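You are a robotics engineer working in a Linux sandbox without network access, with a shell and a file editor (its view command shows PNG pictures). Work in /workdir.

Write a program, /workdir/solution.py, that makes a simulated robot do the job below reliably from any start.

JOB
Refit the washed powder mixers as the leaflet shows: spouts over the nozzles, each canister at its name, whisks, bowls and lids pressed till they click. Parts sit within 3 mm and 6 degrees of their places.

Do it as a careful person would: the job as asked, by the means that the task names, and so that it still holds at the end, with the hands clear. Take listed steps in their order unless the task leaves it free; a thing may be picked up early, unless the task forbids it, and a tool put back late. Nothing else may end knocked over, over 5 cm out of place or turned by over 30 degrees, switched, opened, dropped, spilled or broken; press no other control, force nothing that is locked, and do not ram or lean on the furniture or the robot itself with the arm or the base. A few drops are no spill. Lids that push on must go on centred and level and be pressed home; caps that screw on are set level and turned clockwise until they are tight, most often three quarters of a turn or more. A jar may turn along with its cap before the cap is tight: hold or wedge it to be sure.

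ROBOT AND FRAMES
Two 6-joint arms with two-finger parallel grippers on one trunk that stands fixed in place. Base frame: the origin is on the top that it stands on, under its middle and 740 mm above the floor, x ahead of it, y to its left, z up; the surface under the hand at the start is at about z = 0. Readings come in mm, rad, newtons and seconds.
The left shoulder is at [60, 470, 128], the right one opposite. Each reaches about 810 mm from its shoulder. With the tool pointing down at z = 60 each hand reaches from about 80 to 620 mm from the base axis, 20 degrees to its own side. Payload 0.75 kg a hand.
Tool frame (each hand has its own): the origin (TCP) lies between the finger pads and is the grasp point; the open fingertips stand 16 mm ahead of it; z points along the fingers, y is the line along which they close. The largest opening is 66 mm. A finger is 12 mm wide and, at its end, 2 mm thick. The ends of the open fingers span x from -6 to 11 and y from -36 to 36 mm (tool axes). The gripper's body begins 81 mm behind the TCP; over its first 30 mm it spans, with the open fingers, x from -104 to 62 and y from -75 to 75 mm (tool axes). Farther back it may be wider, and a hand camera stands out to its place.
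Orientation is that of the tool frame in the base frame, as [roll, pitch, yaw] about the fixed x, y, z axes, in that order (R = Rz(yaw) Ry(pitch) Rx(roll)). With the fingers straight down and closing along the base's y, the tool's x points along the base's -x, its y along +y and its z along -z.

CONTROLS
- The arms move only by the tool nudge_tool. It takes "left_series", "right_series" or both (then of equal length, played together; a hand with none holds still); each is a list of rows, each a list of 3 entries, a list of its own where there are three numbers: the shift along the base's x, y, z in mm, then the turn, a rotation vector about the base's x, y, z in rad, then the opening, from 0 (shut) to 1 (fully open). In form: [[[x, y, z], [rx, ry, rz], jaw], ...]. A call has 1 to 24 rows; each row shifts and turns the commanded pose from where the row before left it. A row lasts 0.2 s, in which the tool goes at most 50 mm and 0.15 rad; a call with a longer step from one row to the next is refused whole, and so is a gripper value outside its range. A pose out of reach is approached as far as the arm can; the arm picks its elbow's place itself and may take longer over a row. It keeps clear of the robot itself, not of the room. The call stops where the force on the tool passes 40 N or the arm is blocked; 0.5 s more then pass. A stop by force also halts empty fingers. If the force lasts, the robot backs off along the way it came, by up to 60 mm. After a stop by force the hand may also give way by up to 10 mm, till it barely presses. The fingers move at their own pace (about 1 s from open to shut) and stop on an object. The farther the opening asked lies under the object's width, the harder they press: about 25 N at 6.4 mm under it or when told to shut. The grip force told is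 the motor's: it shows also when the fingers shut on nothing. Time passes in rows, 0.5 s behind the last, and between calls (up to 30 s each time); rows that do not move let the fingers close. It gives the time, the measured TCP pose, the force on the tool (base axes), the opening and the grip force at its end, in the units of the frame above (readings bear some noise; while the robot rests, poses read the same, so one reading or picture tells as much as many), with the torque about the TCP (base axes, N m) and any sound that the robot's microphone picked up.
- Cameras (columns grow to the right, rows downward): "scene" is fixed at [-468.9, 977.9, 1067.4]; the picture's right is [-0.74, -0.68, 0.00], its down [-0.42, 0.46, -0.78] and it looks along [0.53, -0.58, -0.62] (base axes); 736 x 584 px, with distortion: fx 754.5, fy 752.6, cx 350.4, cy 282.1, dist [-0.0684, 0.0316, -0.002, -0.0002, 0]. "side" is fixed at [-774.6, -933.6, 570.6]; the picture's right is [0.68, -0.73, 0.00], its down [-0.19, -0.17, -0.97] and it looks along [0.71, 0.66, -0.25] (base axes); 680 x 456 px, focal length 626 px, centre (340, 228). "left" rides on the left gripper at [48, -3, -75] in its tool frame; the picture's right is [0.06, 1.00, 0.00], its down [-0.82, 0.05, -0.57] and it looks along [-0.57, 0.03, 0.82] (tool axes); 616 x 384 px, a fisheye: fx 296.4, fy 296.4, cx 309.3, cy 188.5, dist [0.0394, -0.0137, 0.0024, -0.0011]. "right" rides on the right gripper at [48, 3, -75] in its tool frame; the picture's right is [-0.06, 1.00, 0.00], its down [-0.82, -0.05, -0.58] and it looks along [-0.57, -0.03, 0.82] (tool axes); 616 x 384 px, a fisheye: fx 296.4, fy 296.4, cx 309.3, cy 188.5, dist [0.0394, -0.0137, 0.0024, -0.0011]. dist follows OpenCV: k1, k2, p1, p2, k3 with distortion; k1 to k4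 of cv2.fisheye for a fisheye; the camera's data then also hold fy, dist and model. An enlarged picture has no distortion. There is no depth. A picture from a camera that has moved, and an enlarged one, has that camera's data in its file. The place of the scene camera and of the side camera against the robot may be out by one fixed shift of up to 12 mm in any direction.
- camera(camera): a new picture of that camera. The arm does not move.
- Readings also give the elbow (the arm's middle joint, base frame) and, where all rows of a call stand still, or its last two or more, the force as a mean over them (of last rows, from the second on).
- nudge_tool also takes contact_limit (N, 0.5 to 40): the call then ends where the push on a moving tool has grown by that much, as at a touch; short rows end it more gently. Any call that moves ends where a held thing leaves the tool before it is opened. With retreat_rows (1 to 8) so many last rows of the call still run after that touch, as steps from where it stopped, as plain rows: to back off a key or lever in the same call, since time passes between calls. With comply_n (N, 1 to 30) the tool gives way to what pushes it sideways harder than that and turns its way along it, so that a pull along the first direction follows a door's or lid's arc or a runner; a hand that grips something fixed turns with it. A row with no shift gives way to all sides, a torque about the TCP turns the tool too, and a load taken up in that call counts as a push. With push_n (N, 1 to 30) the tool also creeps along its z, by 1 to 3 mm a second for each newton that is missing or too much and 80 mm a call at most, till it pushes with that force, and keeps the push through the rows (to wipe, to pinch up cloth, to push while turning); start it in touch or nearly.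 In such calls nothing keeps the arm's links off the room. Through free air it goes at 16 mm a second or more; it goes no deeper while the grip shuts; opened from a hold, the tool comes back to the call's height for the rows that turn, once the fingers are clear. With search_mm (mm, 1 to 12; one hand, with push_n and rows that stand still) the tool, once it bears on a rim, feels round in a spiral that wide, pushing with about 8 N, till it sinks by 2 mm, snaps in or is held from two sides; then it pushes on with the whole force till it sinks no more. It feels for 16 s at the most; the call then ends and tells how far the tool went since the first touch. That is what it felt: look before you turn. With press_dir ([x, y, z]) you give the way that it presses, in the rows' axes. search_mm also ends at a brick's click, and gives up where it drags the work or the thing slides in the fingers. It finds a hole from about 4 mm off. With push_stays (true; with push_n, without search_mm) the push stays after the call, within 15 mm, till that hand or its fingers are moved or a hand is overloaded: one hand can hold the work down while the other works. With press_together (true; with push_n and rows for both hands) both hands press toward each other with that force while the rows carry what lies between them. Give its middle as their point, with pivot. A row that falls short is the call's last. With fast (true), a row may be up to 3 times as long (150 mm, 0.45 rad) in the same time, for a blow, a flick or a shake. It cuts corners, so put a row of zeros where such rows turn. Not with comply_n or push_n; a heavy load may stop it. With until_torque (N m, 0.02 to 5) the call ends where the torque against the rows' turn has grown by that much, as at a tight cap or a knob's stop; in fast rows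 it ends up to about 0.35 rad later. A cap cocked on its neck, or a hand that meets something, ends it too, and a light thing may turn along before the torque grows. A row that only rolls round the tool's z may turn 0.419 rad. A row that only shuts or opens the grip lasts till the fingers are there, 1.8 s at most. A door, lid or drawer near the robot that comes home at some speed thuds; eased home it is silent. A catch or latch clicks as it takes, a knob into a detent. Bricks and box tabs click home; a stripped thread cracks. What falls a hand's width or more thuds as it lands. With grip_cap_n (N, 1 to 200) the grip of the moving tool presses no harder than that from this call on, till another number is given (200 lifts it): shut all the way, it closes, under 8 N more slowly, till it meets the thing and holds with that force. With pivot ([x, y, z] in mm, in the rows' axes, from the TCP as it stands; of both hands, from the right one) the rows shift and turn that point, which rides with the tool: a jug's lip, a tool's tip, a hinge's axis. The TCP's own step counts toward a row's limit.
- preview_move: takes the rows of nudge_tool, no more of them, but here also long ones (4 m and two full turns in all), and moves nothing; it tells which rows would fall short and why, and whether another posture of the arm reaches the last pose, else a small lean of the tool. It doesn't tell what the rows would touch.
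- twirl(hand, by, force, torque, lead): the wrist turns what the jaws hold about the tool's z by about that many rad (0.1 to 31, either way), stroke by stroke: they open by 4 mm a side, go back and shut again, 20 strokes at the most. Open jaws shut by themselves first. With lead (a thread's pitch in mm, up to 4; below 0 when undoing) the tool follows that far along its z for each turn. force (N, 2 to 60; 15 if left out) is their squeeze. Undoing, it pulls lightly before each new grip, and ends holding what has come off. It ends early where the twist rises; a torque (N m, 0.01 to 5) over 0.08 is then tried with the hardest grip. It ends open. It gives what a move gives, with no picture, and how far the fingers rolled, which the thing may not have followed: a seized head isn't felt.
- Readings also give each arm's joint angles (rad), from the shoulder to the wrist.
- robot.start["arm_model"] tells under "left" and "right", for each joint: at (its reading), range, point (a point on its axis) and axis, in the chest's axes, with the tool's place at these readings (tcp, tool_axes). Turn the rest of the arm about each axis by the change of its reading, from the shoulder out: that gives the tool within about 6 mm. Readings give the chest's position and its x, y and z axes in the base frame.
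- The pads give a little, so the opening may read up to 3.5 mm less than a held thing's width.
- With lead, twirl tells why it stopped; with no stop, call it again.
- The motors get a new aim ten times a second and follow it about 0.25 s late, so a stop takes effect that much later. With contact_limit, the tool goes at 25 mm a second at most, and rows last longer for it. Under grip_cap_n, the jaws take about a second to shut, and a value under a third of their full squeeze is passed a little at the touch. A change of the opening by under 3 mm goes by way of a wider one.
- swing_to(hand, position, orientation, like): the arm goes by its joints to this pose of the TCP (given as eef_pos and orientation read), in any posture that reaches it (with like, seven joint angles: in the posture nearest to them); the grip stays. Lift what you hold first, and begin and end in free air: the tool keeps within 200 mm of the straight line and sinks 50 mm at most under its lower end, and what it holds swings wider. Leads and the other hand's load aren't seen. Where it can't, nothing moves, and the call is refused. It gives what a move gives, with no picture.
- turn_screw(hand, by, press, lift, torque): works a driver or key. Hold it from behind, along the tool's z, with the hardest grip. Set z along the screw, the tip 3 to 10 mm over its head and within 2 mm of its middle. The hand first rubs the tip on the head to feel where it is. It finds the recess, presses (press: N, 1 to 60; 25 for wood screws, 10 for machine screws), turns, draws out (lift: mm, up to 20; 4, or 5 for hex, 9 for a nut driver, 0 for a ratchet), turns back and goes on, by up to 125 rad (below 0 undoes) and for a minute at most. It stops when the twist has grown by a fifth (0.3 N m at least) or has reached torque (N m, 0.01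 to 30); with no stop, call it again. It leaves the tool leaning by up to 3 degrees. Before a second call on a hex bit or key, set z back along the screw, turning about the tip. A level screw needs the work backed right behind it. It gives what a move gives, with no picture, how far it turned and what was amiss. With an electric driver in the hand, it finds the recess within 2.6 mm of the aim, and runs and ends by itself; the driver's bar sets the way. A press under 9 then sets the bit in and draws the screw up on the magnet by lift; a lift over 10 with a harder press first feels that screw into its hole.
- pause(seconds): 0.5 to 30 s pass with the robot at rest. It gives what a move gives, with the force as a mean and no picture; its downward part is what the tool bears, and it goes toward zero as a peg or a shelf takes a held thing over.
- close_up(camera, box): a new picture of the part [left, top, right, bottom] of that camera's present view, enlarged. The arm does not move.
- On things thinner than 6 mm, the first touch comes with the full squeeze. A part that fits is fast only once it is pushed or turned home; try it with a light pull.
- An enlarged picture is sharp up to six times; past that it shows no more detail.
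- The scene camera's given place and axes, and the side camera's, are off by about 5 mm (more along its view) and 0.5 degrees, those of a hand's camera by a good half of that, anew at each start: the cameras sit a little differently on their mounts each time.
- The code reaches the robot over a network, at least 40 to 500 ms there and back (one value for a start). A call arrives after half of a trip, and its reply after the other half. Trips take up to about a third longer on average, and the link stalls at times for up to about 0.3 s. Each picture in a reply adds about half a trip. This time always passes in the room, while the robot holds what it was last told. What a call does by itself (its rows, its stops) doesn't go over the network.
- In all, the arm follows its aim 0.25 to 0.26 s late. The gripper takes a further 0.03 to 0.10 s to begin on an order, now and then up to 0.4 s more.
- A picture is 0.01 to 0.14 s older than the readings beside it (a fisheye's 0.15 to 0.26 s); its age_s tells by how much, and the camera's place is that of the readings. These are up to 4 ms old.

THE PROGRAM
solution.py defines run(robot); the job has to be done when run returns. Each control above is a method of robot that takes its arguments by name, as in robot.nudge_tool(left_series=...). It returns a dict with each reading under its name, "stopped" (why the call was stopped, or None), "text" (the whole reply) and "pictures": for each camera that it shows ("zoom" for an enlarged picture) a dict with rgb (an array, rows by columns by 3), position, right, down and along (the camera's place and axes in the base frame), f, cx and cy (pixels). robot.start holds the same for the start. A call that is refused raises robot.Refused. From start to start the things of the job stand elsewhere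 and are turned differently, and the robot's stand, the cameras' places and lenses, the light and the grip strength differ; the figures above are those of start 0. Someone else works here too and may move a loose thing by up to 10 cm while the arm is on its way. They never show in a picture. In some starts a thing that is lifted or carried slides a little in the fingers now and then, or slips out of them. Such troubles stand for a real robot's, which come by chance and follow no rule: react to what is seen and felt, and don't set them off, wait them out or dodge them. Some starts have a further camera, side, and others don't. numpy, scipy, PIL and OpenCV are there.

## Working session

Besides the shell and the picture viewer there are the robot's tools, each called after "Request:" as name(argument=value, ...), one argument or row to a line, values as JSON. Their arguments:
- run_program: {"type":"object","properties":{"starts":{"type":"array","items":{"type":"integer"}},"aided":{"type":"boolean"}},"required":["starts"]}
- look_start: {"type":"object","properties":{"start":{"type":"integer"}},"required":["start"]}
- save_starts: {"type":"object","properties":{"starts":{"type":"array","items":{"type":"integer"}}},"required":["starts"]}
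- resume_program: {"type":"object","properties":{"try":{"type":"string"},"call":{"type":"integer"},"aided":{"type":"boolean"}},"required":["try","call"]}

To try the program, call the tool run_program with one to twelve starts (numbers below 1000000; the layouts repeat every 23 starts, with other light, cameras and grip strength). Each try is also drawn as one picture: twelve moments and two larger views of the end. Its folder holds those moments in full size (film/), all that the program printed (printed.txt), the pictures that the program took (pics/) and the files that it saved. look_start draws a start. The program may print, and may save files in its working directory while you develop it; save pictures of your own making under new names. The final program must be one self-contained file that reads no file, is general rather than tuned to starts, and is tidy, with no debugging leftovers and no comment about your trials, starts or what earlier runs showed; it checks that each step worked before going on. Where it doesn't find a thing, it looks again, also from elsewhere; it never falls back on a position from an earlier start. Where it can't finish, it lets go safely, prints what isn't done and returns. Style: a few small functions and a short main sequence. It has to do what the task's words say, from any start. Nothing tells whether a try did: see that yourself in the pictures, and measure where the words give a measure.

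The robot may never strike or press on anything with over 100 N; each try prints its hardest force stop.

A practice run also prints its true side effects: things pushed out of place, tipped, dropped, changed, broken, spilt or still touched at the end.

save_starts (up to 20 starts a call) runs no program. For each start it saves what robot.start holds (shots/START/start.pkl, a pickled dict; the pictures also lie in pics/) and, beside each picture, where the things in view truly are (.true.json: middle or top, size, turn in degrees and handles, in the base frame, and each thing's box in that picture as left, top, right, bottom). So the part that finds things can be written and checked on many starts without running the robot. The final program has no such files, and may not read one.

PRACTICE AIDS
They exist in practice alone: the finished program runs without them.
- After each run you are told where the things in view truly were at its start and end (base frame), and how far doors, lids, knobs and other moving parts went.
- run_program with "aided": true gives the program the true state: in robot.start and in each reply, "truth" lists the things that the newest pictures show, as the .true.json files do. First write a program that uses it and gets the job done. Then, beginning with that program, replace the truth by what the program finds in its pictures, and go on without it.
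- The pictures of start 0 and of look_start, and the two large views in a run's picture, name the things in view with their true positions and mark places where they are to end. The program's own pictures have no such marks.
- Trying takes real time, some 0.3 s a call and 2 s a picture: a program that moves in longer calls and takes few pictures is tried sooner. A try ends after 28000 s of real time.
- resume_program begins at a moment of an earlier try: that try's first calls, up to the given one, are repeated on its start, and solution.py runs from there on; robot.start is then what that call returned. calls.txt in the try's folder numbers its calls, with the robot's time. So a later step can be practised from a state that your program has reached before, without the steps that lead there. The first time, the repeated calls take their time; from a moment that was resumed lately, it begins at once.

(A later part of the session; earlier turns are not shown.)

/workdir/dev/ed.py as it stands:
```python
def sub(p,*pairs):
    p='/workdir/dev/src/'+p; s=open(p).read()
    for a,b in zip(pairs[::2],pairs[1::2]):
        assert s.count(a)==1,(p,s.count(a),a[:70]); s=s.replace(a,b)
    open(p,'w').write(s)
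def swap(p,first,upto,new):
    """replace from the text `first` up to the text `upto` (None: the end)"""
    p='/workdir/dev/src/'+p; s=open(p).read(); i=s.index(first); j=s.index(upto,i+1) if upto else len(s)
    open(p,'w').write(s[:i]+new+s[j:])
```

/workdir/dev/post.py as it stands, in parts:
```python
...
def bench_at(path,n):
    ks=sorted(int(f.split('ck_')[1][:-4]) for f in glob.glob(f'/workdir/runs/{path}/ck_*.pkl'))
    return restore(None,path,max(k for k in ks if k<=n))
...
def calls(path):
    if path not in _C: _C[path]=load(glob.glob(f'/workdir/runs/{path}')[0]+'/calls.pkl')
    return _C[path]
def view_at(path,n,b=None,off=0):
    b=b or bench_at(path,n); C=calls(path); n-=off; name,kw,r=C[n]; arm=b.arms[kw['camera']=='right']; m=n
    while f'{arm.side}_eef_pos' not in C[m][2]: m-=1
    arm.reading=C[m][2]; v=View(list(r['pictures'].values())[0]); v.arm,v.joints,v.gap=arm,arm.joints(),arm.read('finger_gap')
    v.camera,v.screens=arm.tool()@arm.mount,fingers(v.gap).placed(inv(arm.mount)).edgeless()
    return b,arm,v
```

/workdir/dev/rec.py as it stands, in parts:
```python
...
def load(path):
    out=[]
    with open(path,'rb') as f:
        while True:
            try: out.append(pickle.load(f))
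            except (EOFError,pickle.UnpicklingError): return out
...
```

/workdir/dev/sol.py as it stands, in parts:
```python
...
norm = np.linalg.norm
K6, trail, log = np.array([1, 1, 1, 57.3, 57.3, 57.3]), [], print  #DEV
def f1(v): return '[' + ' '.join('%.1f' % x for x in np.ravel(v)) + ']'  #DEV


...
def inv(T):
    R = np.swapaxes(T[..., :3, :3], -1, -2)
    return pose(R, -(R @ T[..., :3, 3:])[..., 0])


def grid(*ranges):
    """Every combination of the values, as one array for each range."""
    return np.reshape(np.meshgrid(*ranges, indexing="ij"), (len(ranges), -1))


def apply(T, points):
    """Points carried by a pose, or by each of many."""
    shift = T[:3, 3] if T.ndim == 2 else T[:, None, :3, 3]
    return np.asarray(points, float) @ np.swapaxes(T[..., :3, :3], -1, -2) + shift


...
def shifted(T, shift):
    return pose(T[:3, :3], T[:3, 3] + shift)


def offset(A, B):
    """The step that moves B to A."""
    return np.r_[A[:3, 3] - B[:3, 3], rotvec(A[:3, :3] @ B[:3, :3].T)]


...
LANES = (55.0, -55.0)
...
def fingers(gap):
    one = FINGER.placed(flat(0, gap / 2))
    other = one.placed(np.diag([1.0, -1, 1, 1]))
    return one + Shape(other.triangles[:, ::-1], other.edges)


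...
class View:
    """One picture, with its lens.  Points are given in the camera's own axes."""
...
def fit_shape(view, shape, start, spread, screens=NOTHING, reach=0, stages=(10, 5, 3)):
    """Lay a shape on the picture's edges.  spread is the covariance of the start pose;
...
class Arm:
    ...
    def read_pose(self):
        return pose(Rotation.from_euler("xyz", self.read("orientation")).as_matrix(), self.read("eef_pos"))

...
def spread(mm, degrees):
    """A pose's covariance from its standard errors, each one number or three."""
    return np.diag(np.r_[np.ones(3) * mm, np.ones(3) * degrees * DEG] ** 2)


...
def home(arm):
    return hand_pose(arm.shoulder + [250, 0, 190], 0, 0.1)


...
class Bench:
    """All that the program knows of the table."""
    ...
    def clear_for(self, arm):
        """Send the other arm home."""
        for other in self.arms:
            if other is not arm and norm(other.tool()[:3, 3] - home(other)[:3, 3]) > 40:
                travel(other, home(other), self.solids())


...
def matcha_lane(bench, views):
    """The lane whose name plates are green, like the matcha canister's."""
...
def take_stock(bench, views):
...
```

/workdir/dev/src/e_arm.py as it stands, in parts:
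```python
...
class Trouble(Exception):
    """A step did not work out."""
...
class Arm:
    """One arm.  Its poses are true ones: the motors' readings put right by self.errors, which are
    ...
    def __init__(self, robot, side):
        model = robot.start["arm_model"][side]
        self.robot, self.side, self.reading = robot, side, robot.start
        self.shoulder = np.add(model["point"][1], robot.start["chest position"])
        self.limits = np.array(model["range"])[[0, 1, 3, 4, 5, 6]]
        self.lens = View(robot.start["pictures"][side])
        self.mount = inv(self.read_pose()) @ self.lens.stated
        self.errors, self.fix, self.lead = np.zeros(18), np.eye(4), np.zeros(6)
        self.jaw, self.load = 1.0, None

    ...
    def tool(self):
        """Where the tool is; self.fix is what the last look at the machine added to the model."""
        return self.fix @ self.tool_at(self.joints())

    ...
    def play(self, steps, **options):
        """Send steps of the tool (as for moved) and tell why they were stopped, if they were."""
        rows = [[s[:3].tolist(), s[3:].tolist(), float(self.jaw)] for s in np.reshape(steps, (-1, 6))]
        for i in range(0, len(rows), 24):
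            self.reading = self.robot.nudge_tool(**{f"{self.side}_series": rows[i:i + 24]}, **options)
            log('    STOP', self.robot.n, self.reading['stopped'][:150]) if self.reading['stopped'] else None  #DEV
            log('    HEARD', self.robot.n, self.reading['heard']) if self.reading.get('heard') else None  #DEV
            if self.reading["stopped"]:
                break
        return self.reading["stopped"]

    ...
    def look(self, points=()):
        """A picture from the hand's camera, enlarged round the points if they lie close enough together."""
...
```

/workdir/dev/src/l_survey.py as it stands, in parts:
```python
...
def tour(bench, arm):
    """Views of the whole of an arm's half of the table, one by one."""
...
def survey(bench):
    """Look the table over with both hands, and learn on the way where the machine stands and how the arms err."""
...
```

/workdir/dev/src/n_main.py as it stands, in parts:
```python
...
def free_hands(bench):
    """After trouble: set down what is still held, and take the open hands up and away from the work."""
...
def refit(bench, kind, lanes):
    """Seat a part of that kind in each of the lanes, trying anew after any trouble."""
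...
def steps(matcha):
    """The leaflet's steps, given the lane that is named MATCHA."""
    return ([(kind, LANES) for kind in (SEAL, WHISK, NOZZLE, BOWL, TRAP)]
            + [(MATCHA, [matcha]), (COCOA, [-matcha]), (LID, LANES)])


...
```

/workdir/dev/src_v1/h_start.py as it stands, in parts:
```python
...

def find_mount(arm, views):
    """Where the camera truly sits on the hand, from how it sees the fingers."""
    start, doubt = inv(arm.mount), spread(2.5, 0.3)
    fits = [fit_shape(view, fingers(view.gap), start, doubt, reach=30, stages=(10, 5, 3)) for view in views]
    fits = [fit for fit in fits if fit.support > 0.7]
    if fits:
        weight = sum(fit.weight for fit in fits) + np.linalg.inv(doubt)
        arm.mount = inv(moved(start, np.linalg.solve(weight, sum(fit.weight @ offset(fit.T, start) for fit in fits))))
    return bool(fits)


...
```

```bash
cd /workdir; cat dev/src/k_bench.py dev/src/l_find.py dev/src/l_survey.py
```

```text
# --------------------------------------------------------------- the bench

UNSEEN = [cuboid(0, 800, -650, 650, 0, 110), cuboid(170, 560, -200, 200, 0, 150), cuboid(560, 800, -650, 650, 0, 270)]


class Bench:
    """All that the program knows of the table."""

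    def __init__(self, robot):
        self.arms = [Arm(robot, side) for side in ("left", "right")]
        self.gauge, self.wall, self.area, self.things, self.lost = None, None, None, [], {}

    def standing(self, without=None):
        return [thing for thing in self.things if thing is not without and thing.in_hand is None]

    def loose(self, kind):
        return [thing for thing in self.things if thing.kind is kind and thing.lane is None]

    def lose(self, part):
        """Forget where a part is, but for where to look first."""
        self.things.remove(part)
        self.lost[part.kind] = part.T[:3, 3] * [1, 1, 0]

    def is_seated(self, kind, lane):
        return any(thing.kind is kind and thing.lane == lane for thing in self.things)

    def seat(self, kind, lane):
        return self.gauge.machine @ flat(kind.seat[0], lane, kind.seat[1])

    def solids(self, without=None):
        if self.wall is None:
            return ROBOT_SOLIDS + UNSEEN
        return (ROBOT_SOLIDS + [self.wall] + set_at(self.gauge.machine, MACHINE_SOLIDS)
                + [solid for thing in self.standing(without) for solid in set_at(thing.T, thing.kind.solids)])

    def screens(self, near, without=None):
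        """The machine and the things that may hide something at that place."""
        return sum((thing.kind.shape.edgeless().placed(thing.T) for thing in self.standing(without)
                    if norm(thing.T[:2, 3] - near[:2, 3]) < 170), MACHINE.edgeless().placed(self.gauge.machine))

    def landmark(self, without=None):
        """The shape of the machine with the larger parts that it has on by now."""
        return sum((thing.kind.shape.placed(inv(self.gauge.machine) @ thing.T) for thing in self.standing(without)
                    if thing.lane and thing.kind not in (SEAL, WHISK, NOZZLE)), MACHINE)

    def clear_for(self, arm):
        """Send the other arm home."""
        for other in self.arms:
            if other is not arm and norm(other.tool()[:3, 3] - home(other)[:3, 3]) > 40:
                travel(other, home(other), self.solids())


def around(T, kind, margin):
    points = kind.shape.edges[:, :3]
    return apply(T, list(itertools.product(*zip(points.min(0) - margin, points.max(0) + margin))))


def pixels_for(view, T, mm):
    return int(mm * view.focal[0] / norm(T[:3, 3] - view.camera[:3, 3]))


# ----------------------------------------------------------- finding things

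STOCK = (LEAFLET, MATCHA, COCOA, LID, LID, TRAP, TRAP, BOWL, BOWL, NOZZLE, NOZZLE, STAND, SEAL, SEAL, WHISK, WHISK)
CELL = 4
TABLE = np.mgrid[-80:860:CELL, -680:680:CELL, :1].astype(float)[..., 0].transpose(1, 2, 0)


def covered(view, shape):
    """The pixels that a shape, given in the room, covers."""
    corners = apply(inv(view.camera), shape.triangles)
    share = np.linspace(0, 1, 5, endpoint=False)[:, None]
    rims = (corners[:, :, None] * (1 - share) + np.roll(corners, -1, 1)[:, :, None] * share).reshape(-1, 15, 3)
    mask = np.zeros(view.rgb.shape[:2], np.uint8)
    for rim in view.project(rims[(rims[..., 2] > 0).any(1)]):
        cv2.fillPoly(mask, [np.rint(rim).astype(np.int32)], 1)
    return cv2.dilate(mask, np.ones((5, 5))) > 0


def explain(view, thing):
    view.blank |= covered(view, (thing.kind.body + thing.kind.shape).placed(thing.T))


def pixels_at(view, points):
    """The rows and columns at which a view shows points of the room; outside it, its blank corner."""
    pixels = view.project(apply(inv(view.camera), points))
    pixels = np.rint(pixels * view.holds(pixels)[..., None]).astype(int)
    return pixels[..., 1], pixels[..., 0]


def sort_colours(view, machine):
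    """Tell each pixel's colour, as against that of the table.  Blank pixels tell nothing."""
    rows, columns = np.indices(view.rgb.shape[:2])
    beyond = np.hypot(columns - view.centre[0], rows - view.centre[1]) > view.focal[0]
    view.blank = beyond | covered(view, view.screens.placed(view.camera) + MACHINE.placed(machine))
    tones = np.log(view.rgb + 6.0)
    warm = (tones[..., 0] - tones[..., 2] > 0.12) & ~view.blank
    at = pixels_at(view, TABLE[30:170:4, 40:-40:4])
    tones -= np.median(tones[at][warm[at]], 0) if warm[at].any() else (5, 4.9, 4.7)
    light, red, blue = tones.mean(2), tones[..., 0] - tones[..., 1], tones[..., 2] - tones[..., 1]
    grey = (blue - red > 0.15) & (blue - red < 0.5) & (blue > 0.06)
    view.colours = {"table": (np.abs(red) < 0.08) & (np.abs(blue) < 0.09),
                    "red": (red > 0.33) & (blue > -0.3), "amber": (blue < -0.22) & (red > -0.08),
                    "brown": (red > 0.08) & (red < 0.45) & (blue > -0.3) & (light < -0.12),
                    "green": (red < -0.15) & (blue < 0.05), "blue": blue - red > 0.55,
                    "white": grey & (light > 0.05), "grey": grey & (light > -0.95), "black": grey & (light < -0.2)}
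    view.blank &= ~((view.colours["red"] | view.colours["amber"]) & (light > -0.7)) | beyond


def agreement(views, colour, points):
    """For each point, the share of the views that show the colour there."""
    hits, seen = 0, 0.2
    for view in views:
        at = pixels_at(view, points)
        hits, seen = hits + (view.colours[colour][at] & ~view.blank[at]), seen + ~view.blank[at]
    return hits / seen


def table_top(views):
    """The cells of TABLE that lie on the table."""
    bare = cv2.morphologyEx(np.uint8(agreement(views, "table", TABLE) > 0.5), cv2.MORPH_OPEN, np.ones((5, 5)))
    outline = max(cv2.findContours(bare, cv2.RETR_EXTERNAL, cv2.CHAIN_APPROX_SIMPLE)[0], key=cv2.contourArea)
    return cv2.fillConvexPoly(0 * bare, cv2.convexHull(outline), 1) > 0


def stencil(kind, rest):
    """Points that should show a thing's colour and points beside it that should not, with their weights."""
    inner = apply(rest, kind.specks)
    outer = grid(range(-240, 240, 4), range(-240, 240, 4), [0], [0]).T + np.r_[inner.mean(0), 0]
    outer = outer[np.abs(clearances(outer, set_at(rest, kind.solids)) - 9.5) < 3.5, :3]
    outer = outer[norm(outer[:, None, :2] - inner[:, :2], axis=2).min(1) < 28]
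    outer = outer[np.linspace(0, len(outer) - 1, 40).astype(int)]
    return np.vstack([inner, outer]), np.r_[np.full(len(inner), 1 / len(inner)), np.full(40, -0.7 / 40)]


def likely_places(share, area, points, weights, yaws, count=5):
    """The few (x, y, yaw) at which the stencil suits a map of TABLE best."""
    half = int(norm(points[:, :2], axis=1).max() / CELL) + 2
    heats = []
    for yaw in yaws:
        kernel = np.zeros((2 * half + 1,) * 2, np.float32)
        np.add.at(kernel, tuple(np.rint(apply(flat(0, 0, 0, yaw), points)[:, :2] / CELL).astype(int).T + half), weights)
        heats.append(cv2.filter2D(share, -1, kernel) * area)
    heat = np.max(heats, 0)
    rows, columns = np.nonzero((heat == cv2.dilate(heat, np.ones((11, 11)))) & (heat > max(0.05, 0.4 * heat.max())))
    best = np.argsort(-heat[rows, columns])[:count]
    return [np.r_[TABLE[i, j, :2], yaws[np.argmax([h[i, j] for h in heats])]] for i, j in zip(rows[best], columns[best])]


def laid_by_colour(views, colour, points, weights, place, yaws):
    """The pose near a place (x, y, yaw) at which the stencil suits all the views best, and how well."""
    near = grid(*[range(-2, 3)] * 3).T / [1, 1, max(30, norm(points[:, :2], axis=1).max())]
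    for changes in (3 * near, yaws[:, None] * Z, 3 * near, 1.5 * near):
        tries = place + changes
        poses = flat(tries[:, 0], tries[:, 1], 0, tries[:, 2])
        scores = agreement(views, colour, apply(poses, points)) ** 2 @ weights
        place = tries[scores.argmax()]
    return poses[scores.argmax()], scores.max()


def laid_by_edges(bench, views, kind, T):
    """T made finer by the edges in the best views, and how well those bear it out."""
    def worth(view):
        return np.mean(~view.blank[pixels_at(view, apply(T, kind.specks))]) ** 2 / norm(T[:3, 3] - view.camera[:3, 3])

    screens = bench.screens(T)
    upright, mm = T[2, 2] > 0.99, 2 + kind.size.max() / 40
    doubt = spread((mm, mm, 2), (0.5, 0.5, 6) if upright else 8)
    fits = [measure(view, kind.shape, T, doubt, screens, reach=pixels_for(view, T, 1.5 * mm + 30 * (kind is LEAFLET)) + 1, stages=(5, 3, 3))
            for view in sorted(views, key=worth)[-3:] if worth(view) > 0.4 * max(map(worth, views))]
    weights = [np.linalg.inv(np.linalg.inv(fit.weight + 1e-4 * np.eye(6)) + spread(1.5, 0.4)) for fit in fits]
    step = np.linalg.solve(sum(weights) + np.linalg.inv(doubt), sum(w @ offset(fit.T, T) for w, fit in zip(weights, fits)) + STILL)
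    return moved(T, step), sum(fit.support * fit.count for fit in fits) / (10 + sum(fit.count for fit in fits))


def with_spout(bench, views, kind, T):
    """T turned so that the spout lies where the views show its colour beside the body, and not where they show none."""
    ways, votes = turned_ways(T, kind.body_turns), 0
    for view in views:
        at = pixels_at(view, apply(ways, kind.spout.specks(30)))
        votes += np.sum((view.colours[kind.colour][at] - 0.35) * ~(view.blank | covered(view, kind.body.placed(T)))[at], 1)
    return laid_by_edges(bench, views, kind, ways[votes.argmax()])[0]


def find(bench, views, kind):
    """The likeliest thing of that kind among what the views show and nothing else explains, or None."""
    share = np.float32(agreement(views, kind.colour, TABLE + Z * kind.specks[:, 2].mean()) ** 2)
    best, best_score = None, 0.08
    for rest in kind.rests:
        points, weights = stencil(kind, rest)
        yaws = np.arange(0, 360 / (kind.body_turns if rest[2, 2] > 0.99 else 1), 10 if kind.size.max() < 300 else 3) * DEG
        for place in likely_places(share, bench.area, points, weights, yaws):
            near = [view for view in views if not view.blank[pixels_at(view, apply(flat(*place[:2], 0, place[2]), points))].all()]
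            T, suits = laid_by_colour(near, kind.colour, points, weights, place, yaws)
            if 0.9 * suits > best_score:
                T, support = laid_by_edges(bench, near, kind, T @ rest)
                trail.append((kind.name, T, suits, support))  #DEV
                if support > 0.3 and suits * support > best_score:
                    best, best_score = Thing(kind, T), suits * support
    if best:
        best.score = best_score  #DEV
        best.T = with_spout(bench, views, kind, best.T) if kind.spout else best.T
        for view in views:
            explain(view, best)
    return best


def off(solids):
    """The cells of TABLE that these solids leave free."""
    return clearances(np.dstack([TABLE + 15 * Z, 0 * TABLE[..., 0]]), solids) > 8


def matcha_lane(bench, views):
    """The lane whose name plates are green, like the matcha canister's."""
    plates = [apply(bench.gauge.machine, grid(range(94, 112, 2), range(int(y) - 20, int(y) + 21, 2), [TOWER]).T) for y in LANES]
    green = [sum(view.colours["green"][pixels_at(view, plate)].sum() for view in views) for plate in plates]
    log('green', green)  #DEV
    if max(green) < 2 * min(green) + 20:
        raise Trouble("the name plates cannot be told apart")
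    return LANES[np.argmax(green)]


def take_stock(bench, views):
    top = table_top(views)
    bench.wall = cuboid(TABLE[top][:, 0].max(), 1500, -1000, 1000, 0, 1000)
    bench.area = (cv2.erode(np.uint8(top), np.ones((13, 13))) > 0) & off(ROBOT_SOLIDS) & (TABLE[..., 0] > -30)
    for kind in STOCK:
        thing = find(bench, views, kind)
        bench.things += [thing] if thing else []
        if thing and kind is LEAFLET:
            bench.area &= off(set_at(thing.T, kind.solids))
    log('STOCK', *['%s%s%.0f' % (t.kind.name[:3], f1(np.r_[t.T[:3, 3], yaw_of(t.T) / DEG]), 100 * t.score) for t in bench.things]); trail.clear()  #DEV


# ---------------------------------------------------------- looking around

# Where the left hand's camera looks, which way and from how far; the right one does the mirror image.
SURVEY = [((340, 0, 80), (0.45, -0.45, -0.77), 400), ((330, 0, 80), (0.1, -0.6, -0.8), 310), ((330, 0, 80), (0.6, -0.1, -0.8), 310),
          ((150, 90, 0), -Z, 370), ((170, 300, 0), -Z, 370), ((400, 400, 0), -Z, 420), ((510, 130, 0), -Z, 420)]


def viewpoint(arm, target, direction, distance, solids):
    """A tool pose from which the camera sees the target, as nearly along that direction as the arm allows."""
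    aim = inv(arm.mount @ pose(rot(0.2 * X), (0, 0, 0)) @ flat(0, 0, distance))
    slant, heading, spin = grid((0, 15, 30, 45), range(0, 360, 30), range(0, 360, 30)) * DEG
    ways = hand_pose(target, heading, slant, heading + spin) @ aim
    astray = np.arccos(np.clip(unit(target - (ways @ arm.mount)[:, :3, 3]) @ unit(direction), -1, 1))
    costs = tool_costs(arm, ways, FULL_GAP, [(-25, 0)], solids) + (astray / 0.25) ** 2
    if np.isinf(costs.min()):
        raise Trouble("no place to look from")
    return ways[costs.argmin()]


def calibrate_on(bench, view):
    if bench.gauge is None:
        fit = search_machine(view)
        if fit.support > 0.5:
            bench.gauge = Gauge(bench.arms, flat(*fit.T[:2, 3], 0, yaw_of(fit.T)))
    else:
        fit = sight_machine(view, bench.gauge)
    if fit.support > 0.5 and fit.count > 150:
        e = offset(fit.T, bench.gauge.machine)  #DEV
        bench.gauge.add(view, fit)
        log(view.arm.side, view.arm.robot.n, 'sup %.2f n %d' % (fit.support, fit.count), f1(e * K6), 'M', f1(bench.gauge.machine[:3, 3]), 'cam', f1(view.camera[:3, 3]), f1(view.camera[:3, 2]))  #DEV
    else: log(view.arm.side, view.arm.robot.n, 'NO FIT sup %.2f n %d' % (fit.support, fit.count))  #DEV


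def tour(bench, arm):
    """Views of the whole of an arm's half of the table, one by one."""
    mirror, solids = np.array([1, np.sign(arm.shoulder[1]), 1]), bench.solids() + UNSEEN
    bench.clear_for(arm)
    for target, direction, distance in SURVEY:
        travel(arm, viewpoint(arm, target * mirror, direction * mirror, distance, solids), solids)
        yield


def survey(bench):
    """Look the table over with both hands, and learn on the way where the machine stands and how the arms err."""
    views = []
    for arm in bench.arms:
        mounted = False
        for _ in tour(bench, arm):
            tips = apply(arm.tool(), grid((-10, 10), (-45, 45), (-10, 20)).T)
            mounted = mounted or find_mount(arm, [arm.look(tips)])
            views.append(arm.look())
            calibrate_on(bench, views[-1])
    if bench.gauge is None:
        raise Trouble("the machine was not found")
    for view in views:
        view.camera = view.arm.tool_at(view.joints) @ view.arm.mount
        sort_colours(view, bench.gauge.machine)
    return views


def glance(bench, arm):
    """A view in which all known things are blank."""
    view = arm.look()
    sort_colours(view, bench.gauge.machine)
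    for thing in bench.standing():
        explain(view, thing)
    return view


def look_round(bench, place):
    """Views of a place from several sides."""
    arm = min(bench.arms, key=lambda arm: norm(arm.shoulder - place))
    solids = bench.solids() + [cylinder(220, 0, 110, *place[:2])]
    bench.clear_for(arm)
    for heading in (0, 2, 4):
        travel(arm, viewpoint(arm, place, (0.35 * np.cos(heading), 0.35 * np.sin(heading), -1), 340, solids), solids)
        yield glance(bench, arm)


def look_for(bench, kind):
    """Find a part that is missing: first round where it was last, then all over the table."""
    near = bench.lost.pop(kind, None)
    part = near is not None and find(bench, list(look_round(bench, near)), kind)
    part = part or find(bench, [glance(bench, arm) for arm in bench.arms for _ in tour(bench, arm)], kind)
    log('  LOOKED FOR', kind.name, part and (f1(part.T[:3, 3]), f1(part.T[:3, 2]), part.score)); trail.clear()  #DEV
    if not part:
        raise Trouble(f"a {kind.name} cannot be found")
    bench.things.append(part)
```

```bash
cd /workdir; cat dev/src/m_work.py dev/src/n_main.py; cat dev/post.py dev/x_run.py dev/build.py dev/ed.py 2>/dev/null; ls dev dev/src
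```

```text
# ------------------------------------------------------- picking and placing

def see(bench, arm, part, mm):
    """Measure a standing part that is known to so many mm; if it is not there, it is lost."""
    view, upright = arm.look(around(part.T, part.kind, 2 * mm + 6)), part.T[2, 2] > 0.99
    doubt, screens = spread((mm, mm, 2.5), (0.7, 0.7, 4) if upright else 4), bench.screens(part.T, part)
    fit = max((measure(view, part.kind.shape, part.T, doubt, screens, reach=pixels_for(view, part.T, reach), stages=(12, 6, 4))
               for reach in (mm, 2.5 * mm)), key=lambda fit: fit.support)
    log('  see', part.kind.name, arm.robot.n, 'sup %.2f' % fit.support, fit.count, f1(offset(fit.T, part.T) * K6))  #DEV
    if fit.support < 0.45:
        bench.lose(part)
        raise Trouble(f"the {part.kind.name} is not where it was")
    part.T = fit.T


def holds(arm):
    return arm.load is not None and 0.3 * arm.load.width < arm.read("finger_gap") < arm.load.width + 5


def held_shape(arm):
    """The shape of the held part; a seal that is gripped across is pressed flat."""
    part = arm.load
    scale = min(1, (arm.read("finger_gap") + 0.5) / part.width) if part.kind is SEAL and part.width > 30 else 1
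    return part.kind.shape.placed(inv(part.in_hand) @ np.diag([1, scale, 1, 1]) @ part.in_hand)


def sight_load(arm, view):
    """Measure how the part sits in the fingers, in which it may have slid or swung."""
    part, tool = arm.load, arm.tool()
    if not holds(arm):
        raise Trouble(f"the {part.kind.name} is not in the fingers")
    doubt = both(tool[:3, :3]) @ spread((3, 1, 3), (2, 6, 3)) @ both(tool[:3, :3]).T
    fits = []
    for swing, mm in ((0, 1.5), (0, 8), (10, 8), (-10, 8), (22, 8), (-22, 8)):
        T = tool @ pose(rot(swing * DEG * Y)) @ part.in_hand
        A = lever(T[:3, 3] - tool[:3, 3])
        fits.append(measure(view, held_shape(arm), T, A @ doubt @ A.T, reach=pixels_for(view, tool, mm), stages=(12, 6, 4)))
        best = max(fits, key=lambda fit: fit.support - 0.01 * norm(fit.T[:3, 3] - (tool @ part.in_hand)[:3, 3]))
        if len(fits) > 1 and best.support > 0.62:
            break
    log('  held', arm.robot.n, 'sup %.2f' % best.support, best.count, f1(offset(best.T, tool @ part.in_hand) * K6), len(fits), 'gap', arm.read('finger_gap'))  #DEV
    if best.support > 0.45:
        part.in_hand = inv(tool) @ best.T


def sight_machine_closely(bench, arm, view, part):
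    """Put the hand's pose right by the machine, past a part."""
    machine, T = bench.gauge.machine, part.T if part.in_hand is None else arm.tool() @ part.in_hand
    screens = part.kind.shape.edgeless().placed(T)
    for thing in bench.standing(part):
        screens += thing.kind.shape.edgeless().placed(thing.T) if thing.lane else NOTHING
    fit = measure(view, bench.landmark(part), machine, camera_doubt(view, machine, 2, 0.4), screens,
                  reach=pixels_for(view, T, 3), stages=(9, 5, 3, 3))
    before = arm.tool()  #DEV
    if fit.support > 0.42:
        arm.fix = machine @ inv(fit.T) @ arm.fix
        view.camera = arm.tool() @ arm.mount
    log('  mach sup %.2f' % fit.support, fit.count, f1(offset(arm.tool(), before) * K6))  #DEV


def take(bench, pick):
    """Pick a part up."""
    arm, part, kind = pick.arm, pick.part, pick.part.kind
    log('TAKE', kind.name, arm.side, 'call', arm.robot.n, 'cost %.1f' % pick.cost, 'lean %.0f' % (np.arccos(-pick.held[2, 2]) / DEG), 'width', pick.width, 'direct', pick.direct)  #DEV
    bench.clear_for(arm)
    arm.jaw, arm.fix = opening(pick.width) / FULL_GAP, np.eye(4)
    travel(arm, backed(part.T @ pick.open, *approach(pick.steep, 60)), bench.solids())
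    see(bench, arm, part, 6)
    arm.settle(backed(part.T @ pick.open, *approach(pick.steep, 20)), within=2.5, level=5)
    see(bench, arm, part, 1.5)
    arm.settle(part.T @ pick.open, within=1.5, level=2)
    part.in_hand, part.width, arm.load = inv(arm.tool()) @ part.T @ pick.open @ inv(pick.held), pick.width, part
    part.in_hand[1, 3] -= (part.in_hand @ pick.held)[1, 3]
    arm.grip(0, grip_cap_n=kind.squeeze)
    log('  gap', arm.read('finger_gap'), arm.read('grip_force'), f1(offset(part.T @ pick.open, arm.tool()) * K6))  #DEV
    if not holds(arm) or arm.slide(backed(arm.tool(), *lift(pick.steep, part.T))):
        raise Trouble(f"the {kind.name} did not come up")
    sight_load(arm, arm.look(around(arm.tool() @ part.in_hand, kind, 12)))


def sight(bench, arm, seat):
    """Measure the held part and the hand against the machine; tell how far the part is from the seat."""
    part = arm.load
    view = arm.look(np.vstack([around(arm.tool() @ part.in_hand, part.kind, 8), around(seat, part.kind, 45)]))
    sight_load(arm, view)
    sight_machine_closely(bench, arm, view, part)
    return offset(arm.tool() @ part.in_hand, seat)


def tell(arm, seat, tag):  #DEV
    log('  ', tag, f1(offset(arm.tool() @ arm.load.in_hand, seat) * K6), 'F', f1(arm.read('contact_force')), 'gap', arm.read('finger_gap'))  #DEV


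def push(arm, force, rows=6, **options):
    """Bear down with that force, and tell whether something clicked."""
    arm.play([STILL] * rows, push_n=force, press_dir=[0, 0, -1], **options)
    return clicked(arm)


def clicked(arm):
    return "snap" in (arm.reading.get("heard") or "")


def best_turn(bench, arm, T):
    """Of the poses that look the same as T, the one that the hand reaches best with its load."""
    part = arm.load
    ways = turned_ways(T, part.kind.turns)
    costs = tool_costs(arm, ways @ inv(part.in_hand), part.width, place_way(part.kind.hover), bench.solids())
    log('  turn cost %.1f' % costs.min())  #DEV
    if np.isinf(costs.min()):
        raise Trouble(f"the {part.kind.name} cannot be set there as it is held")
    return ways[costs.argmin()]


def lower_to(arm, T, height, **options):
    arm.settle(backed(T @ inv(arm.load.in_hand), height, 0), arm.load.in_hand[:3, 3], **options)


def is_home(miss):
    return norm(miss[:2]) < 2.8 and miss[2] < 2.6 and norm(miss[3:5]) < 5 * DEG


def press_home(bench, arm, seat):
    """Lower the held part from just over its seat and press it in, feeling for the way if need be."""
    part, kind = arm.load, arm.load.kind
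    arm.slide(shifted(arm.tool(), seat[:3, 3] - (arm.tool() @ part.in_hand)[:3, 3]), 0.7)
    tell(arm, seat, 'down')  #DEV
    click = clicked(arm) or push(arm, 5)
    tell(arm, seat, 'push')  #DEV
    if not click and sight(bench, arm, seat)[2] > (kind.depth - 3 if kind.clicks else 2.6):
        click = push(arm, 8, search_mm=4)
        tell(arm, seat, 'search')  #DEV
    if not kind.clicks:
        return kind is SEAL or sight(bench, arm, seat)[2] < kind.depth - 4
    for force in (13, 20, 28):
        click = click or push(arm, force)
        tell(arm, seat, 'push%d' % force)  #DEV
    return click


def let_go(arm, T):
    """Take the strain out of the arm, open and draw back, leaving the part at T."""
    part = arm.load
    push(arm, 1, 4, comply_n=1)
    arm.grip(opening(part.width), grip_cap_n=200)
    tell(arm, T, 'open')  #DEV
    part.T, part.in_hand, arm.load = T, None, None
    arm.slide(backed(arm.tool(), 15, 40))


def check_seat(bench, arm, part):
    """Look whether a part that was let go sits in its seat; if not, it is loose again."""
    view = arm.look(around(part.T, part.kind, 35))
    sight_machine_closely(bench, arm, view, part)
    fits = [measure(view, part.kind.shape, part.T, spread(mm, 2 * mm), bench.screens(part.T, part),
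                    reach=pixels_for(view, part.T, 2 * mm), stages=(12, 6, 4)) for mm in (1, 5)]
    fit = fits[int(fits[1].support > fits[0].support + 0.1)]
    log('  CHECK', part.kind.name, arm.robot.n, *['sup %.2f ' % f.support + f1(offset(f.T, part.T) * K6) for f in fits])  #DEV
    if fit.support < 0.25:
        bench.lose(part)
        raise Trouble(f"the {part.kind.name} is not in its seat")
    if fit.support > 0.55 and not is_home(0.8 * offset(fit.T, part.T)):
        part.T, part.lane = fit.T, None
        raise Trouble(f"the {part.kind.name} does not sit right")


def put_on(bench, arm, lane):
    """Seat the held part."""
    part, kind = arm.load, arm.load.kind
    seat = best_turn(bench, arm, bench.seat(kind, lane))
    travel(arm, backed(seat @ inv(part.in_hand), kind.hover + 3, 0), bench.solids())
    for _ in range(3):
        sight(bench, arm, seat)
        lower_to(arm, seat, kind.depth + 9, within=1.5)
        sight(bench, arm, seat)
        lower_to(arm, seat, kind.depth + 3.5, within=0.8, heading=min(0.025, 0.9 / kind.size.max()))
        tell(arm, seat, 'over')  #DEV
        if press_home(bench, arm, seat):
            let_go(arm, seat)
            part.lane = lane
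            return check_seat(bench, arm, part)
        arm.slide(backed(arm.tool(), kind.depth + 12 - (arm.tool() @ part.in_hand - seat)[2, 3], 0))
    raise Trouble(f"the {kind.name} does not go home")


def put_down(bench, arm):
    """Set the held part down on the table, at a place from which it can be taken to a seat."""
    part = arm.load
    arm.fix = np.eye(4)
    T = best_turn(bench, arm, stopover(bench, arm, bench.seat(part.kind, part.bound)))
    travel(arm, backed(T @ inv(part.in_hand), 30, 0), bench.solids())
    sight_load(arm, arm.look(around(T, part.kind, 30)))
    lower_to(arm, T, 3, within=3)
    push(arm, 3)
    tell(arm, T, 'set down')  #DEV
    T = arm.tool() @ part.in_hand
    let_go(arm, flat(*T[:2, 3], 0, yaw_of(T)))


# ----------------------------------------------------------------- the job

def rider(bench, part):
    """The loose part that lies on this one, or else the part itself."""
    for other in bench.standing(part):
        points = apply(other.T, other.kind.specks)
        above = points[:, 2].mean() > apply(part.T, part.kind.specks)[:, 2].mean()
        inside = clearances(np.insert(points, 3, 0, axis=1), set_at(part.T, part.kind.solids)) < -1
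        if other.kind is NOZZLE and other.lane is None and above and inside.any():
            other.bound = LANES[0] if other.T[1, 3] > bench.gauge.machine[1, 3] else LANES[1]
            return other
    return part


def next_pick(bench, kind, lanes):
    """The easiest pick that brings a part of that kind nearer to one of the lanes."""
    while len(bench.loose(kind)) < len(lanes):
        look_for(bench, kind)
    picks = []
    for part, part.bound in zip(sorted(bench.loose(kind), key=lambda part: -part.T[1, 3]), lanes):
        top = rider(bench, part)
        picks.append(plan_pick(bench, top, bench.seat(kind, part.bound) if top is part else None))
    pick = min(picks, key=lambda pick: pick.cost + 3 * (not pick.direct))
    if np.isinf(pick.cost):
        raise Trouble(f"no hand can get at the {pick.part.kind.name}")
    return pick


def free_hands(bench):
    """After trouble: set down what is still held, and take the open hands up and away from the work."""
    for arm in bench.arms:
        part = arm.load
        if part:
            arm.grip(0)
        if holds(arm):
            arm.slide(backed(arm.tool(), 25, 0))
            put_down(bench, arm)
        elif part:
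            part.T, part.in_hand, arm.load = arm.tool() @ part.in_hand, None, None
            bench.lose(part)
            arm.grip(opening(part.width), grip_cap_n=200)
        if arm.tool()[2, 3] < 120:
            arm.slide(backed(arm.tool(), 25, 25))
        arm.fix = np.eye(4)


def refit(bench, kind, lanes):
    """Seat a part of that kind in each of the lanes, trying anew after any trouble."""
    troubled = False
    for _ in range(12):
        save(bench)  #DEV
        try:
            if troubled:
                free_hands(bench)
            troubled, empty = False, [lane for lane in lanes if not bench.is_seated(kind, lane)]
            if not empty:
                return
            pick = next_pick(bench, kind, empty)
            take(bench, pick)
            if pick.direct:
                put_on(bench, pick.arm, pick.part.bound)
            else:
                put_down(bench, pick.arm)
        except Trouble as trouble:
            print(f"Trying again: {trouble}")
            troubled = True
    raise Trouble(f"the {kind.name} could not be fitted")


def steps(matcha):
    """The leaflet's steps, given the lane that is named MATCHA."""
    return ([(kind, LANES) for kind in (SEAL, WHISK, NOZZLE, BOWL, TRAP)]
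            + [(MATCHA, [matcha]), (COCOA, [-matcha]), (LID, LANES)])


def run(robot):
    bench = Bench(robot)
    views = survey(bench)
    take_stock(bench, views)
    for kind, lanes in steps(matcha_lane(bench, views)):
        refit(bench, kind, lanes)
    bench.clear_for(None)
"""post mortem helpers"""
from tools import *; from rec import load
import glob,sol
exec(open('/workdir/dev/x_run.py').read().split('_run=run')[0])
sol.save=lambda b:None
def bench_at(path,n):
    ks=sorted(int(f.split('ck_')[1][:-4]) for f in glob.glob(f'/workdir/runs/{path}/ck_*.pkl'))
    return restore(None,path,max(k for k in ks if k<=n))
_C={}
def calls(path):
    if path not in _C: _C[path]=load(glob.glob(f'/workdir/runs/{path}')[0]+'/calls.pkl')
    return _C[path]
def view_at(path,n,b=None,off=0):
    b=b or bench_at(path,n); C=calls(path); n-=off; name,kw,r=C[n]; arm=b.arms[kw['camera']=='right']; m=n
    while f'{arm.side}_eef_pos' not in C[m][2]: m-=1
    arm.reading=C[m][2]; v=View(list(r['pictures'].values())[0]); v.arm,v.joints,v.gap=arm,arm.joints(),arm.read('finger_gap')
    v.camera,v.screens=arm.tool()@arm.mount,fingers(v.gap).placed(inv(arm.mount)).edgeless()
    return b,arm,v
import sys,time,pickle,traceback,glob; sys.path.insert(0,'/workdir/dev')
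from rec import Recorder
KINDS=[SEAL,WHISK,NOZZLE,BOWL,TRAP,MATCHA,COCOA,LID,STAND,LEAFLET]
def save(b):
    A=[{k:(v.__dict__ if k=='lens' else b.things.index(v) if k=='load' and v else v) for k,v in a.__dict__.items() if k!='robot'} for a in b.arms]
    TH=[{**t.__dict__,'kind':KINDS.index(t.kind)} for t in b.things]
    pickle.dump((A,b.gauge.machine,TH,b.wall,b.area,{KINDS.index(k):v for k,v in b.lost.items()}),open(f'ck_{b.arms[0].robot.n}.pkl','wb'))
def restore(robot,path,n):
    A,M,TH,wall,area,lost=pickle.load(open(glob.glob(f'/workdir/runs/{path}/ck_{n}.pkl')[0],'rb')); b=Bench.__new__(Bench); b.arms=[]; b.things=[]
    if robot: robot.n=n
    b.wall,b.area,b.lost=wall,area,{KINDS[k]:v for k,v in lost.items()}
    for d in TH: t=Thing(None,None); t.__dict__.update(d); t.kind=KINDS[d['kind']]; b.things.append(t)
    for d in A:
        a=Arm.__new__(Arm); a.__dict__.update(d); a.robot=robot; a.lens=View.__new__(View); a.lens.__dict__.update(d['lens']); b.arms.append(a)
        a.load=None if d['load'] is None else b.things[d['load']]
    b.gauge=Gauge(b.arms,M)
    return b
_run=run
def run(robot):
    out=sys.stdout; sys.stdout=open('log.txt','w',buffering=1); t=time.time(); robot=Recorder(robot)
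    try:
        if RESUME:
            b=restore(robot,*RESUME); free_hands(b)
            for kind,lanes in steps(55.0): refit(b,kind,lanes)
            b.clear_for(None)
        else: _run(robot)
    except Exception: print(traceback.format_exc()[-1200:])
    print('END real %.0f cpu %.0f calls %d'%(time.time()-t,time.process_time(),robot.n))
RESUME=None
import glob,sys
src=''.join(open(f).read() for f in sorted(glob.glob('/workdir/dev/src/*.py')))
open('/workdir/dev/sol.py','w').write(src.rstrip()+'\n')
if len(sys.argv)>1:
    if sys.argv[1]=='final': out=''.join(l for l in src.splitlines(True) if not l.rstrip().endswith('#DEV')).rstrip()+'\n'
    else: out=src.rstrip()+'\n\n\n'+''.join(open(f'/workdir/dev/{n}.py').read() for n in sys.argv[1:])
    open('/workdir/solution.py','w').write(out)
def sub(p,*pairs):
    p='/workdir/dev/src/'+p; s=open(p).read()
    for a,b in zip(pairs[::2],pairs[1::2]):
        assert s.count(a)==1,(p,s.count(a),a[:70]); s=s.replace(a,b)
    open(p,'w').write(s)
def swap(p,first,upto,new):
    """replace from the text `first` up to the text `upto` (None: the end)"""
    p='/workdir/dev/src/'+p; s=open(p).read(); i=s.index(first); j=s.index(upto,i+1) if upto else len(s)
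    open(p,'w').write(s[:i]+new+s[j:])
dev:
__pycache__
allmach.pkl
allmach.py
ba0.pkl
ba0.py
build.py
cache
calib.pkl
calib.py
calib2.pkl
calib2.py
calib3.py
dims_finger.py
dims_finger2.py
dims_machine.py
dims_parts.py
ed.py
kin.py
layouts.py
machine0.pkl
mock.py
post.py
rec.py
sheet.py
show.py
sol.py
src
src_v1
surv.py
t1.py
t10.py
t11.py
t12.py
t13.py
t2.py
t3.py
t4.py
t5.py
t6.py
t7.py
t8.py
t9.py
tools.py
truth.py
x_calib.py
x_fric.py
x_phys.py
x_run.py
x_survey.py

dev/src:
a_geom.py
b_shape.py
c_models.py
d_view.py
e_arm.py
f_gauge.py
g_room.py
h_start.py
i_kinds.py
j_plan.py
k_bench.py
l_find.py
l_survey.py
m_work.py
n_main.py
```

```bash
cd /workdir; export OMP_NUM_THREADS=1 OPENBLAS_NUM_THREADS=1; cat dev/tools.py | head -60; cat dev/surv.py; cat > dev/t14.py <<'E'
from post import *
import time
p='021_start26'; b=bench_at(p,41); C=calls(p); ims=[]
arm=b.arms[0]; arm.reading=C[0][2]; m0=inv(arm.read_pose())@arm.lens.stated
for n in [i for i in range(1,47) if C[i][0] in('close_up',) and C[i][1]['camera']=='left'][:4]:
    _,_,v=view_at(p,n,b); out=[]
    for dz in (-12,-8,-4,0,4,8,12):
        t=time.time()
        f=fit_shape(v,fingers(v.gap),shifted(inv(m0),dz*Z),spread((3,3,4),.3),reach=40,stages=(10,5,3)); print(n,dz,'%.2f %d '%(f.support,f.count)+f1(offset(f.T,inv(m0))*K6),'%.2fs'%(time.time()-t))
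E
python3 -u dev/t14.py
```

```text
import sys,pickle; sys.path.insert(0,'/workdir/dev')
from sol import *; from sheet import sheet
np.set_printoptions(precision=2,suppress=True,linewidth=170)
def draw(view,fit,scale=2,img=None):
    im=cv2.resize(view.rgb,None,fx=scale,fy=scale,interpolation=cv2.INTER_CUBIC) if img is None else img
    if img is None: im=(255*(im/255.)**.7).astype(np.uint8)
    if fit.count:
        px=view.project(apply(fit.T,fit.rows[:,:3]))
        for p,v in zip(px,fit.vote):
            cv2.circle(im,tuple(np.rint(((p+.5)*scale-.5)*8).astype(int)),20,(0,255,0) if v>.5 else (255,255,0) if v>.15 else (255,0,255),-1,cv2.LINE_AA,3)
    return im
def wire(view,shape,T,scale=2,img=None,col=(0,255,255),screens=NOTHING):
    im=cv2.resize(view.rgb,None,fx=scale,fy=scale,interpolation=cv2.INTER_CUBIC) if img is None else img
    rows=seen_edges(view,shape,T,screens)
    for p in view.project(apply(T,rows[:,:3])): cv2.circle(im,tuple(np.rint(((p+.5)*scale-.5)*8).astype(int)),8,col,-1,cv2.LINE_AA,3)
    return im
def fit_dims(build,P,free,views,Ts,screens=None,iters=4,spreads=None,stages=(6,3),sig=1.5):
    """joint fit of dimensions and poses"""
    P=dict(P); Ts=list(Ts); P0=dict(P)
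    for it in range(iters):
        S=build(**P); S.edges=np.c_[S.edges,np.arange(len(S.edges))]
        dS=[(build(**{**P,k:P[k]+1e-4}).edges[:,:3]-S.edges[:,:3])/1e-4 for k in free]
        H=np.eye(len(free))/sig**2; g=np.array([P0[k]-P[k] for k in free])/sig**2; fits=[]
        for i,v in enumerate(views):
            sp=spreads[i] if spreads else spread(5,3)
            f=fit_shape(v,S,Ts[i],sp,screens[i] if screens else NOTHING,stages=stages); fits.append(f); Ts[i]=f.T
            if not f.count: continue
            J=pixel_jacobian(v,f.rows,f.T,f.normals); idx=f.rows[:,14].astype(int)
            K=np.stack([np.sum(J[:,:3]*(d[idx]@f.T[:3,:3].T),1) for d in dS],1)
            A=J.T@(J*f.w[:,None])+np.linalg.inv(sp); B=J.T@(K*f.w[:,None])
            H+=K.T@(K*f.w[:,None])-B.T@np.linalg.solve(A,B); g+=K.T@(f.w*f.miss)-B.T@np.linalg.solve(A,J.T@(f.w*f.miss))
        d=np.linalg.solve(H,g)
        for k,x in zip(free,d): P[k]+=x
    sd=np.sqrt(np.diag(np.linalg.inv(H)))
    print('  '.join(f'{k}={P[k]:.2f}({s:.2f})' for k,s in zip(free,sd))); print('support',[round(float(f.support),2) for f in fits])
    return P,Ts,fits
"""replay the logged surveys -> dev/surv_N.pkl (bench, views)"""
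from tools import *; from rec import *
import sol,glob,os
def get(s,run='019',fresh=False):
    p=f'/workdir/dev/cache/{run}_{s}.pkl'
    if os.path.exists(p) and not fresh:
        b,V=pickle.load(open(p,'rb')); b.lost={}
        for v in V: sort_colours(v,b.gauge.machine)
        return b,V
    R=Replay(glob.glob(f'/workdir/runs/{run}_start{s}')[0],strict=True); b=Bench(R); old=sol.log; sol.log=lambda *a:None
    views=survey(b); sol.log=old
    for a in b.arms: a.robot=None; a.reading={k:v for k,v in a.reading.items() if k!='pictures'}
    os.makedirs('/workdir/dev/cache',exist_ok=True); pickle.dump((b,views),open(p,'wb')); return b,views
ST=[1,2,3,4,7,8,10,11,13,16,19,22]
if __name__=='__main__':
    for s in ST: b,v=get(s,fresh=True); print(s,f1(b.gauge.machine[:3,3]),end='; ')
    b,v=get(3); sheet([x.rgb for x in v[3:7]+v[10:14]],'pics/a.png',cols=2,w=616)
3 -12 0.59 109 [2.8 5.4 -10.2 0.3 -0.2 0.1] 0.05s
3 -8 0.58 109 [2.8 5.4 -10.2 0.3 -0.2 0.1] 0.04s
3 -4 0.71 129 [5.2 1.8 -0.7 0.2 -0.1 0.0] 0.04s
3 0 0.57 131 [-0.0 1.4 0.8 0.3 0.1 -0.2] 0.04s
3 4 0.87 142 [2.5 -0.6 9.8 0.3 -0.0 0.0] 0.04s
3 8 0.87 142 [2.5 -0.6 9.8 0.3 -0.0 0.0] 0.04s
3 12 0.87 142 [2.5 -0.6 9.8 0.3 -0.0 0.0] 0.05s
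6 -12 0.28 105 [1.7 4.5 -11.9 0.1 0.1 0.0] 0.04s
6 -8 0.52 119 [6.3 2.9 -5.5 0.2 -0.2 -0.1] 0.04s
6 -4 0.66 129 [5.1 1.7 -0.6 0.2 -0.0 -0.0] 0.04s
6 0 0.58 131 [-0.0 1.4 0.9 0.3 0.1 -0.2] 0.04s
6 4 0.58 131 [0.0 1.4 0.9 0.3 0.1 -0.2] 0.04s
6 8 0.90 142 [2.5 -0.6 9.8 0.3 -0.0 0.0] 0.04s
6 12 0.90 142 [2.5 -0.6 9.8 0.2 -0.0 0.0] 0.04s
9 -12 0.53 109 [2.8 5.3 -10.2 0.2 -0.2 0.1] 0.04s
9 -8 0.53 109 [2.8 5.3 -10.1 0.2 -0.2 0.1] 0.04s
9 -4 0.48 123 [-1.4 2.5 -4.5 0.2 0.1 -0.1] 0.04s
9 0 0.62 131 [0.0 1.4 0.9 0.3 -0.0 -0.1] 0.04s
9 4 0.61 131 [0.0 1.4 0.8 0.3 0.0 -0.2] 0.04s
9 8 0.91 142 [2.6 -0.6 9.8 0.2 -0.0 0.0] 0.04s
9 12 0.91 142 [2.6 -0.6 9.8 0.2 -0.0 0.0] 0.04s
12 -12 0.51 107 [-3.4 3.9 -11.6 0.1 0.1 -0.1] 0.04s
12 -8 0.46 114 [-2.4 3.3 -8.2 0.2 0.2 -0.1] 0.04s
12 -4 0.48 123 [-1.2 2.3 -3.8 0.2 0.1 -0.1] 0.04s
12 0 0.62 131 [-0.0 1.5 0.7 0.3 0.1 -0.3] 0.04s
12 4 0.61 131 [0.0 1.4 0.8 0.3 0.1 -0.2] 0.04s
12 8 0.90 142 [2.5 -0.6 9.8 0.2 -0.0 0.0] 0.04s
12 12 0.90 142 [2.5 -0.6 9.8 0.2 -0.0 0.0] 0.04s
```

```bash
cd /workdir; export OMP_NUM_THREADS=1 OPENBLAS_NUM_THREADS=1; PYTHONPATH=$PYTHONPATH:dev python3 - <<'E'
from ed import *
swap('h_start.py','def find_mount','def sight_machine','''def find_mount(arm):
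    """Find where the camera truly sits on the hand, from how it sees the fingers."""
    view = arm.look(apply(arm.tool(), grid((-10, 10), (-45, 45), (-10, 20)).T))
    for along in range(-16, 17, 4):
        fit = fit_shape(view, fingers(view.gap), shifted(inv(arm.stated_mount), along * Z), spread(3.5, 0.3), reach=40)
        if fit.support > arm.mount_support:
            arm.mount, arm.mount_support = inv(fit.T), fit.support
    log('MOUNT', arm.side, 'sup %.2f' % arm.mount_support, f1(offset(inv(arm.mount), inv(arm.stated_mount)) * K6))  #DEV


''')
sub('e_arm.py','''        self.mount = inv(self.read_pose()) @ self.lens.stated
''','''        self.stated_mount = inv(self.read_pose()) @ self.lens.stated
        self.mount, self.mount_support = self.stated_mount, 0.0
''','''            self.reading = self.robot.nudge_tool(**{f"{self.side}_series": rows[i:i + 24]}, **options)
''','''            try:
                self.reading = self.robot.nudge_tool(**{f"{self.side}_series": rows[i:i + 24]}, **options)
            except self.robot.Refused as refusal:
                raise Trouble(f"a move was refused: {refusal}")
''')
sub('l_survey.py','''        mounted = False
        for _ in tour(bench, arm):
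            tips = apply(arm.tool(), grid((-10, 10), (-45, 45), (-10, 20)).T)
            mounted = mounted or find_mount(arm, [arm.look(tips)])
''','''        for _ in tour(bench, arm):
            if arm.mount_support < 0.8:
                find_mount(arm)
''')
swap('n_main.py','def run(robot)',None,'''def park(bench):
    """Let go of anything still held and take both hands home."""
    for _ in range(3):
        try:
            free_hands(bench)
            return bench.clear_for(None)
        except Trouble as trouble:
            print(f"While parking: {trouble}")


def report(bench):
    for kind, lanes in steps(LANES[0]):
        missing = len(lanes) - sum(thing.kind is kind and thing.lane is not None for thing in bench.things)
        if missing:
            print(f"Not done: {missing} {kind.name} still to be fitted")


def run(robot):
    bench = Bench(robot)
    try:
        views = survey(bench)
        take_stock(bench, views)
        for kind, lanes in steps(matcha_lane(bench, views)):
            refit(bench, kind, lanes)
    except Trouble as trouble:
        print(f"Giving up: {trouble}")
    park(bench)
    report(bench)
''')
E
python3 dev/build.py; cat dev/rec.py; cat > dev/t14.py <<'E'
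from tools import *; from rec import *
import glob
for p in sorted(glob.glob('/workdir/runs/019_*')+glob.glob('/workdir/runs/021_*')):
    C=load(p+'/calls.pkl'); out=[]
    for side in ('left','right'):
        r0=C[0][2]; 
        class R: start=r0
        arm=Arm(R,side)
        for n in [i for i in range(1,45) if C[i][0]=='close_up' and C[i][1]['camera']==side][:1]:
            v=View(C[n][2]['pictures']['zoom']); gap=C[n-1][2][side+'_finger_gap']
            F=[fit_shape(v,fingers(gap),shifted(inv(arm.mount),a*Z),spread(3.5,.3),reach=40) for a in range(-16,17,4)]
            f=max(F,key=lambda f:f.support); o=[g.support for g in F if norm(g.T[:3,3]-f.T[:3,3])>1.5]
            out.append('%.2f/%.2f '%(f.support,max(o+[0]))+f1(offset(f.T,inv(arm.mount))[:3]))
    print(p[-11:],*out)
E
python3 -u dev/t14.py
```

```text
import pickle,time,copy,zlib
class Recorder:
    """dev only: logs every call"""
    def __init__(s,robot):
        s._r=robot; s.start=robot.start; s.Refused=robot.Refused; s.f=open('calls.pkl','wb'); s.n=0; pickle.dump(('start',{},robot.start),s.f); s.t0=time.time()
    def __getattr__(s,name):
        def call(**kw):
            r=getattr(s._r,name)(**kw); s.n+=1; s.last=r
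            pickle.dump((name,kw,r),s.f); s.f.flush(); return r
        return call
def load(path):
    out=[]
    with open(path,'rb') as f:
        while True:
            try: out.append(pickle.load(f))
            except (EOFError,pickle.UnpicklingError): return out
class End(BaseException): pass
class Replay:
    Refused=ValueError
    def __init__(s,path,strict=True):
        s.calls=load(path if path.endswith('.pkl') else path+'/calls.pkl'); s.start=s.calls[0][2]; s.n=0; s.strict=strict
    def __getattr__(s,name):
        def call(**kw):
            s.n+=1
            while s.n<len(s.calls) and s.calls[s.n][0]!=name:
                if s.strict: raise End(f'diverged at {s.n}: {name} vs {s.calls[s.n][0]}')
                s.n+=1
            if s.n>=len(s.calls): raise End('end of log')
            s.last=s.calls[s.n][2]; return s.last
        return callTraceback (most recent call last):
  File "/workdir/dev/t14.py", line 9, in <module>
    for n in [i for i in range(1,45) if C[i][0]=='close_up' and C[i][1]['camera']==side][:1]:
                                        ~^^^
IndexError: list index out of range
```

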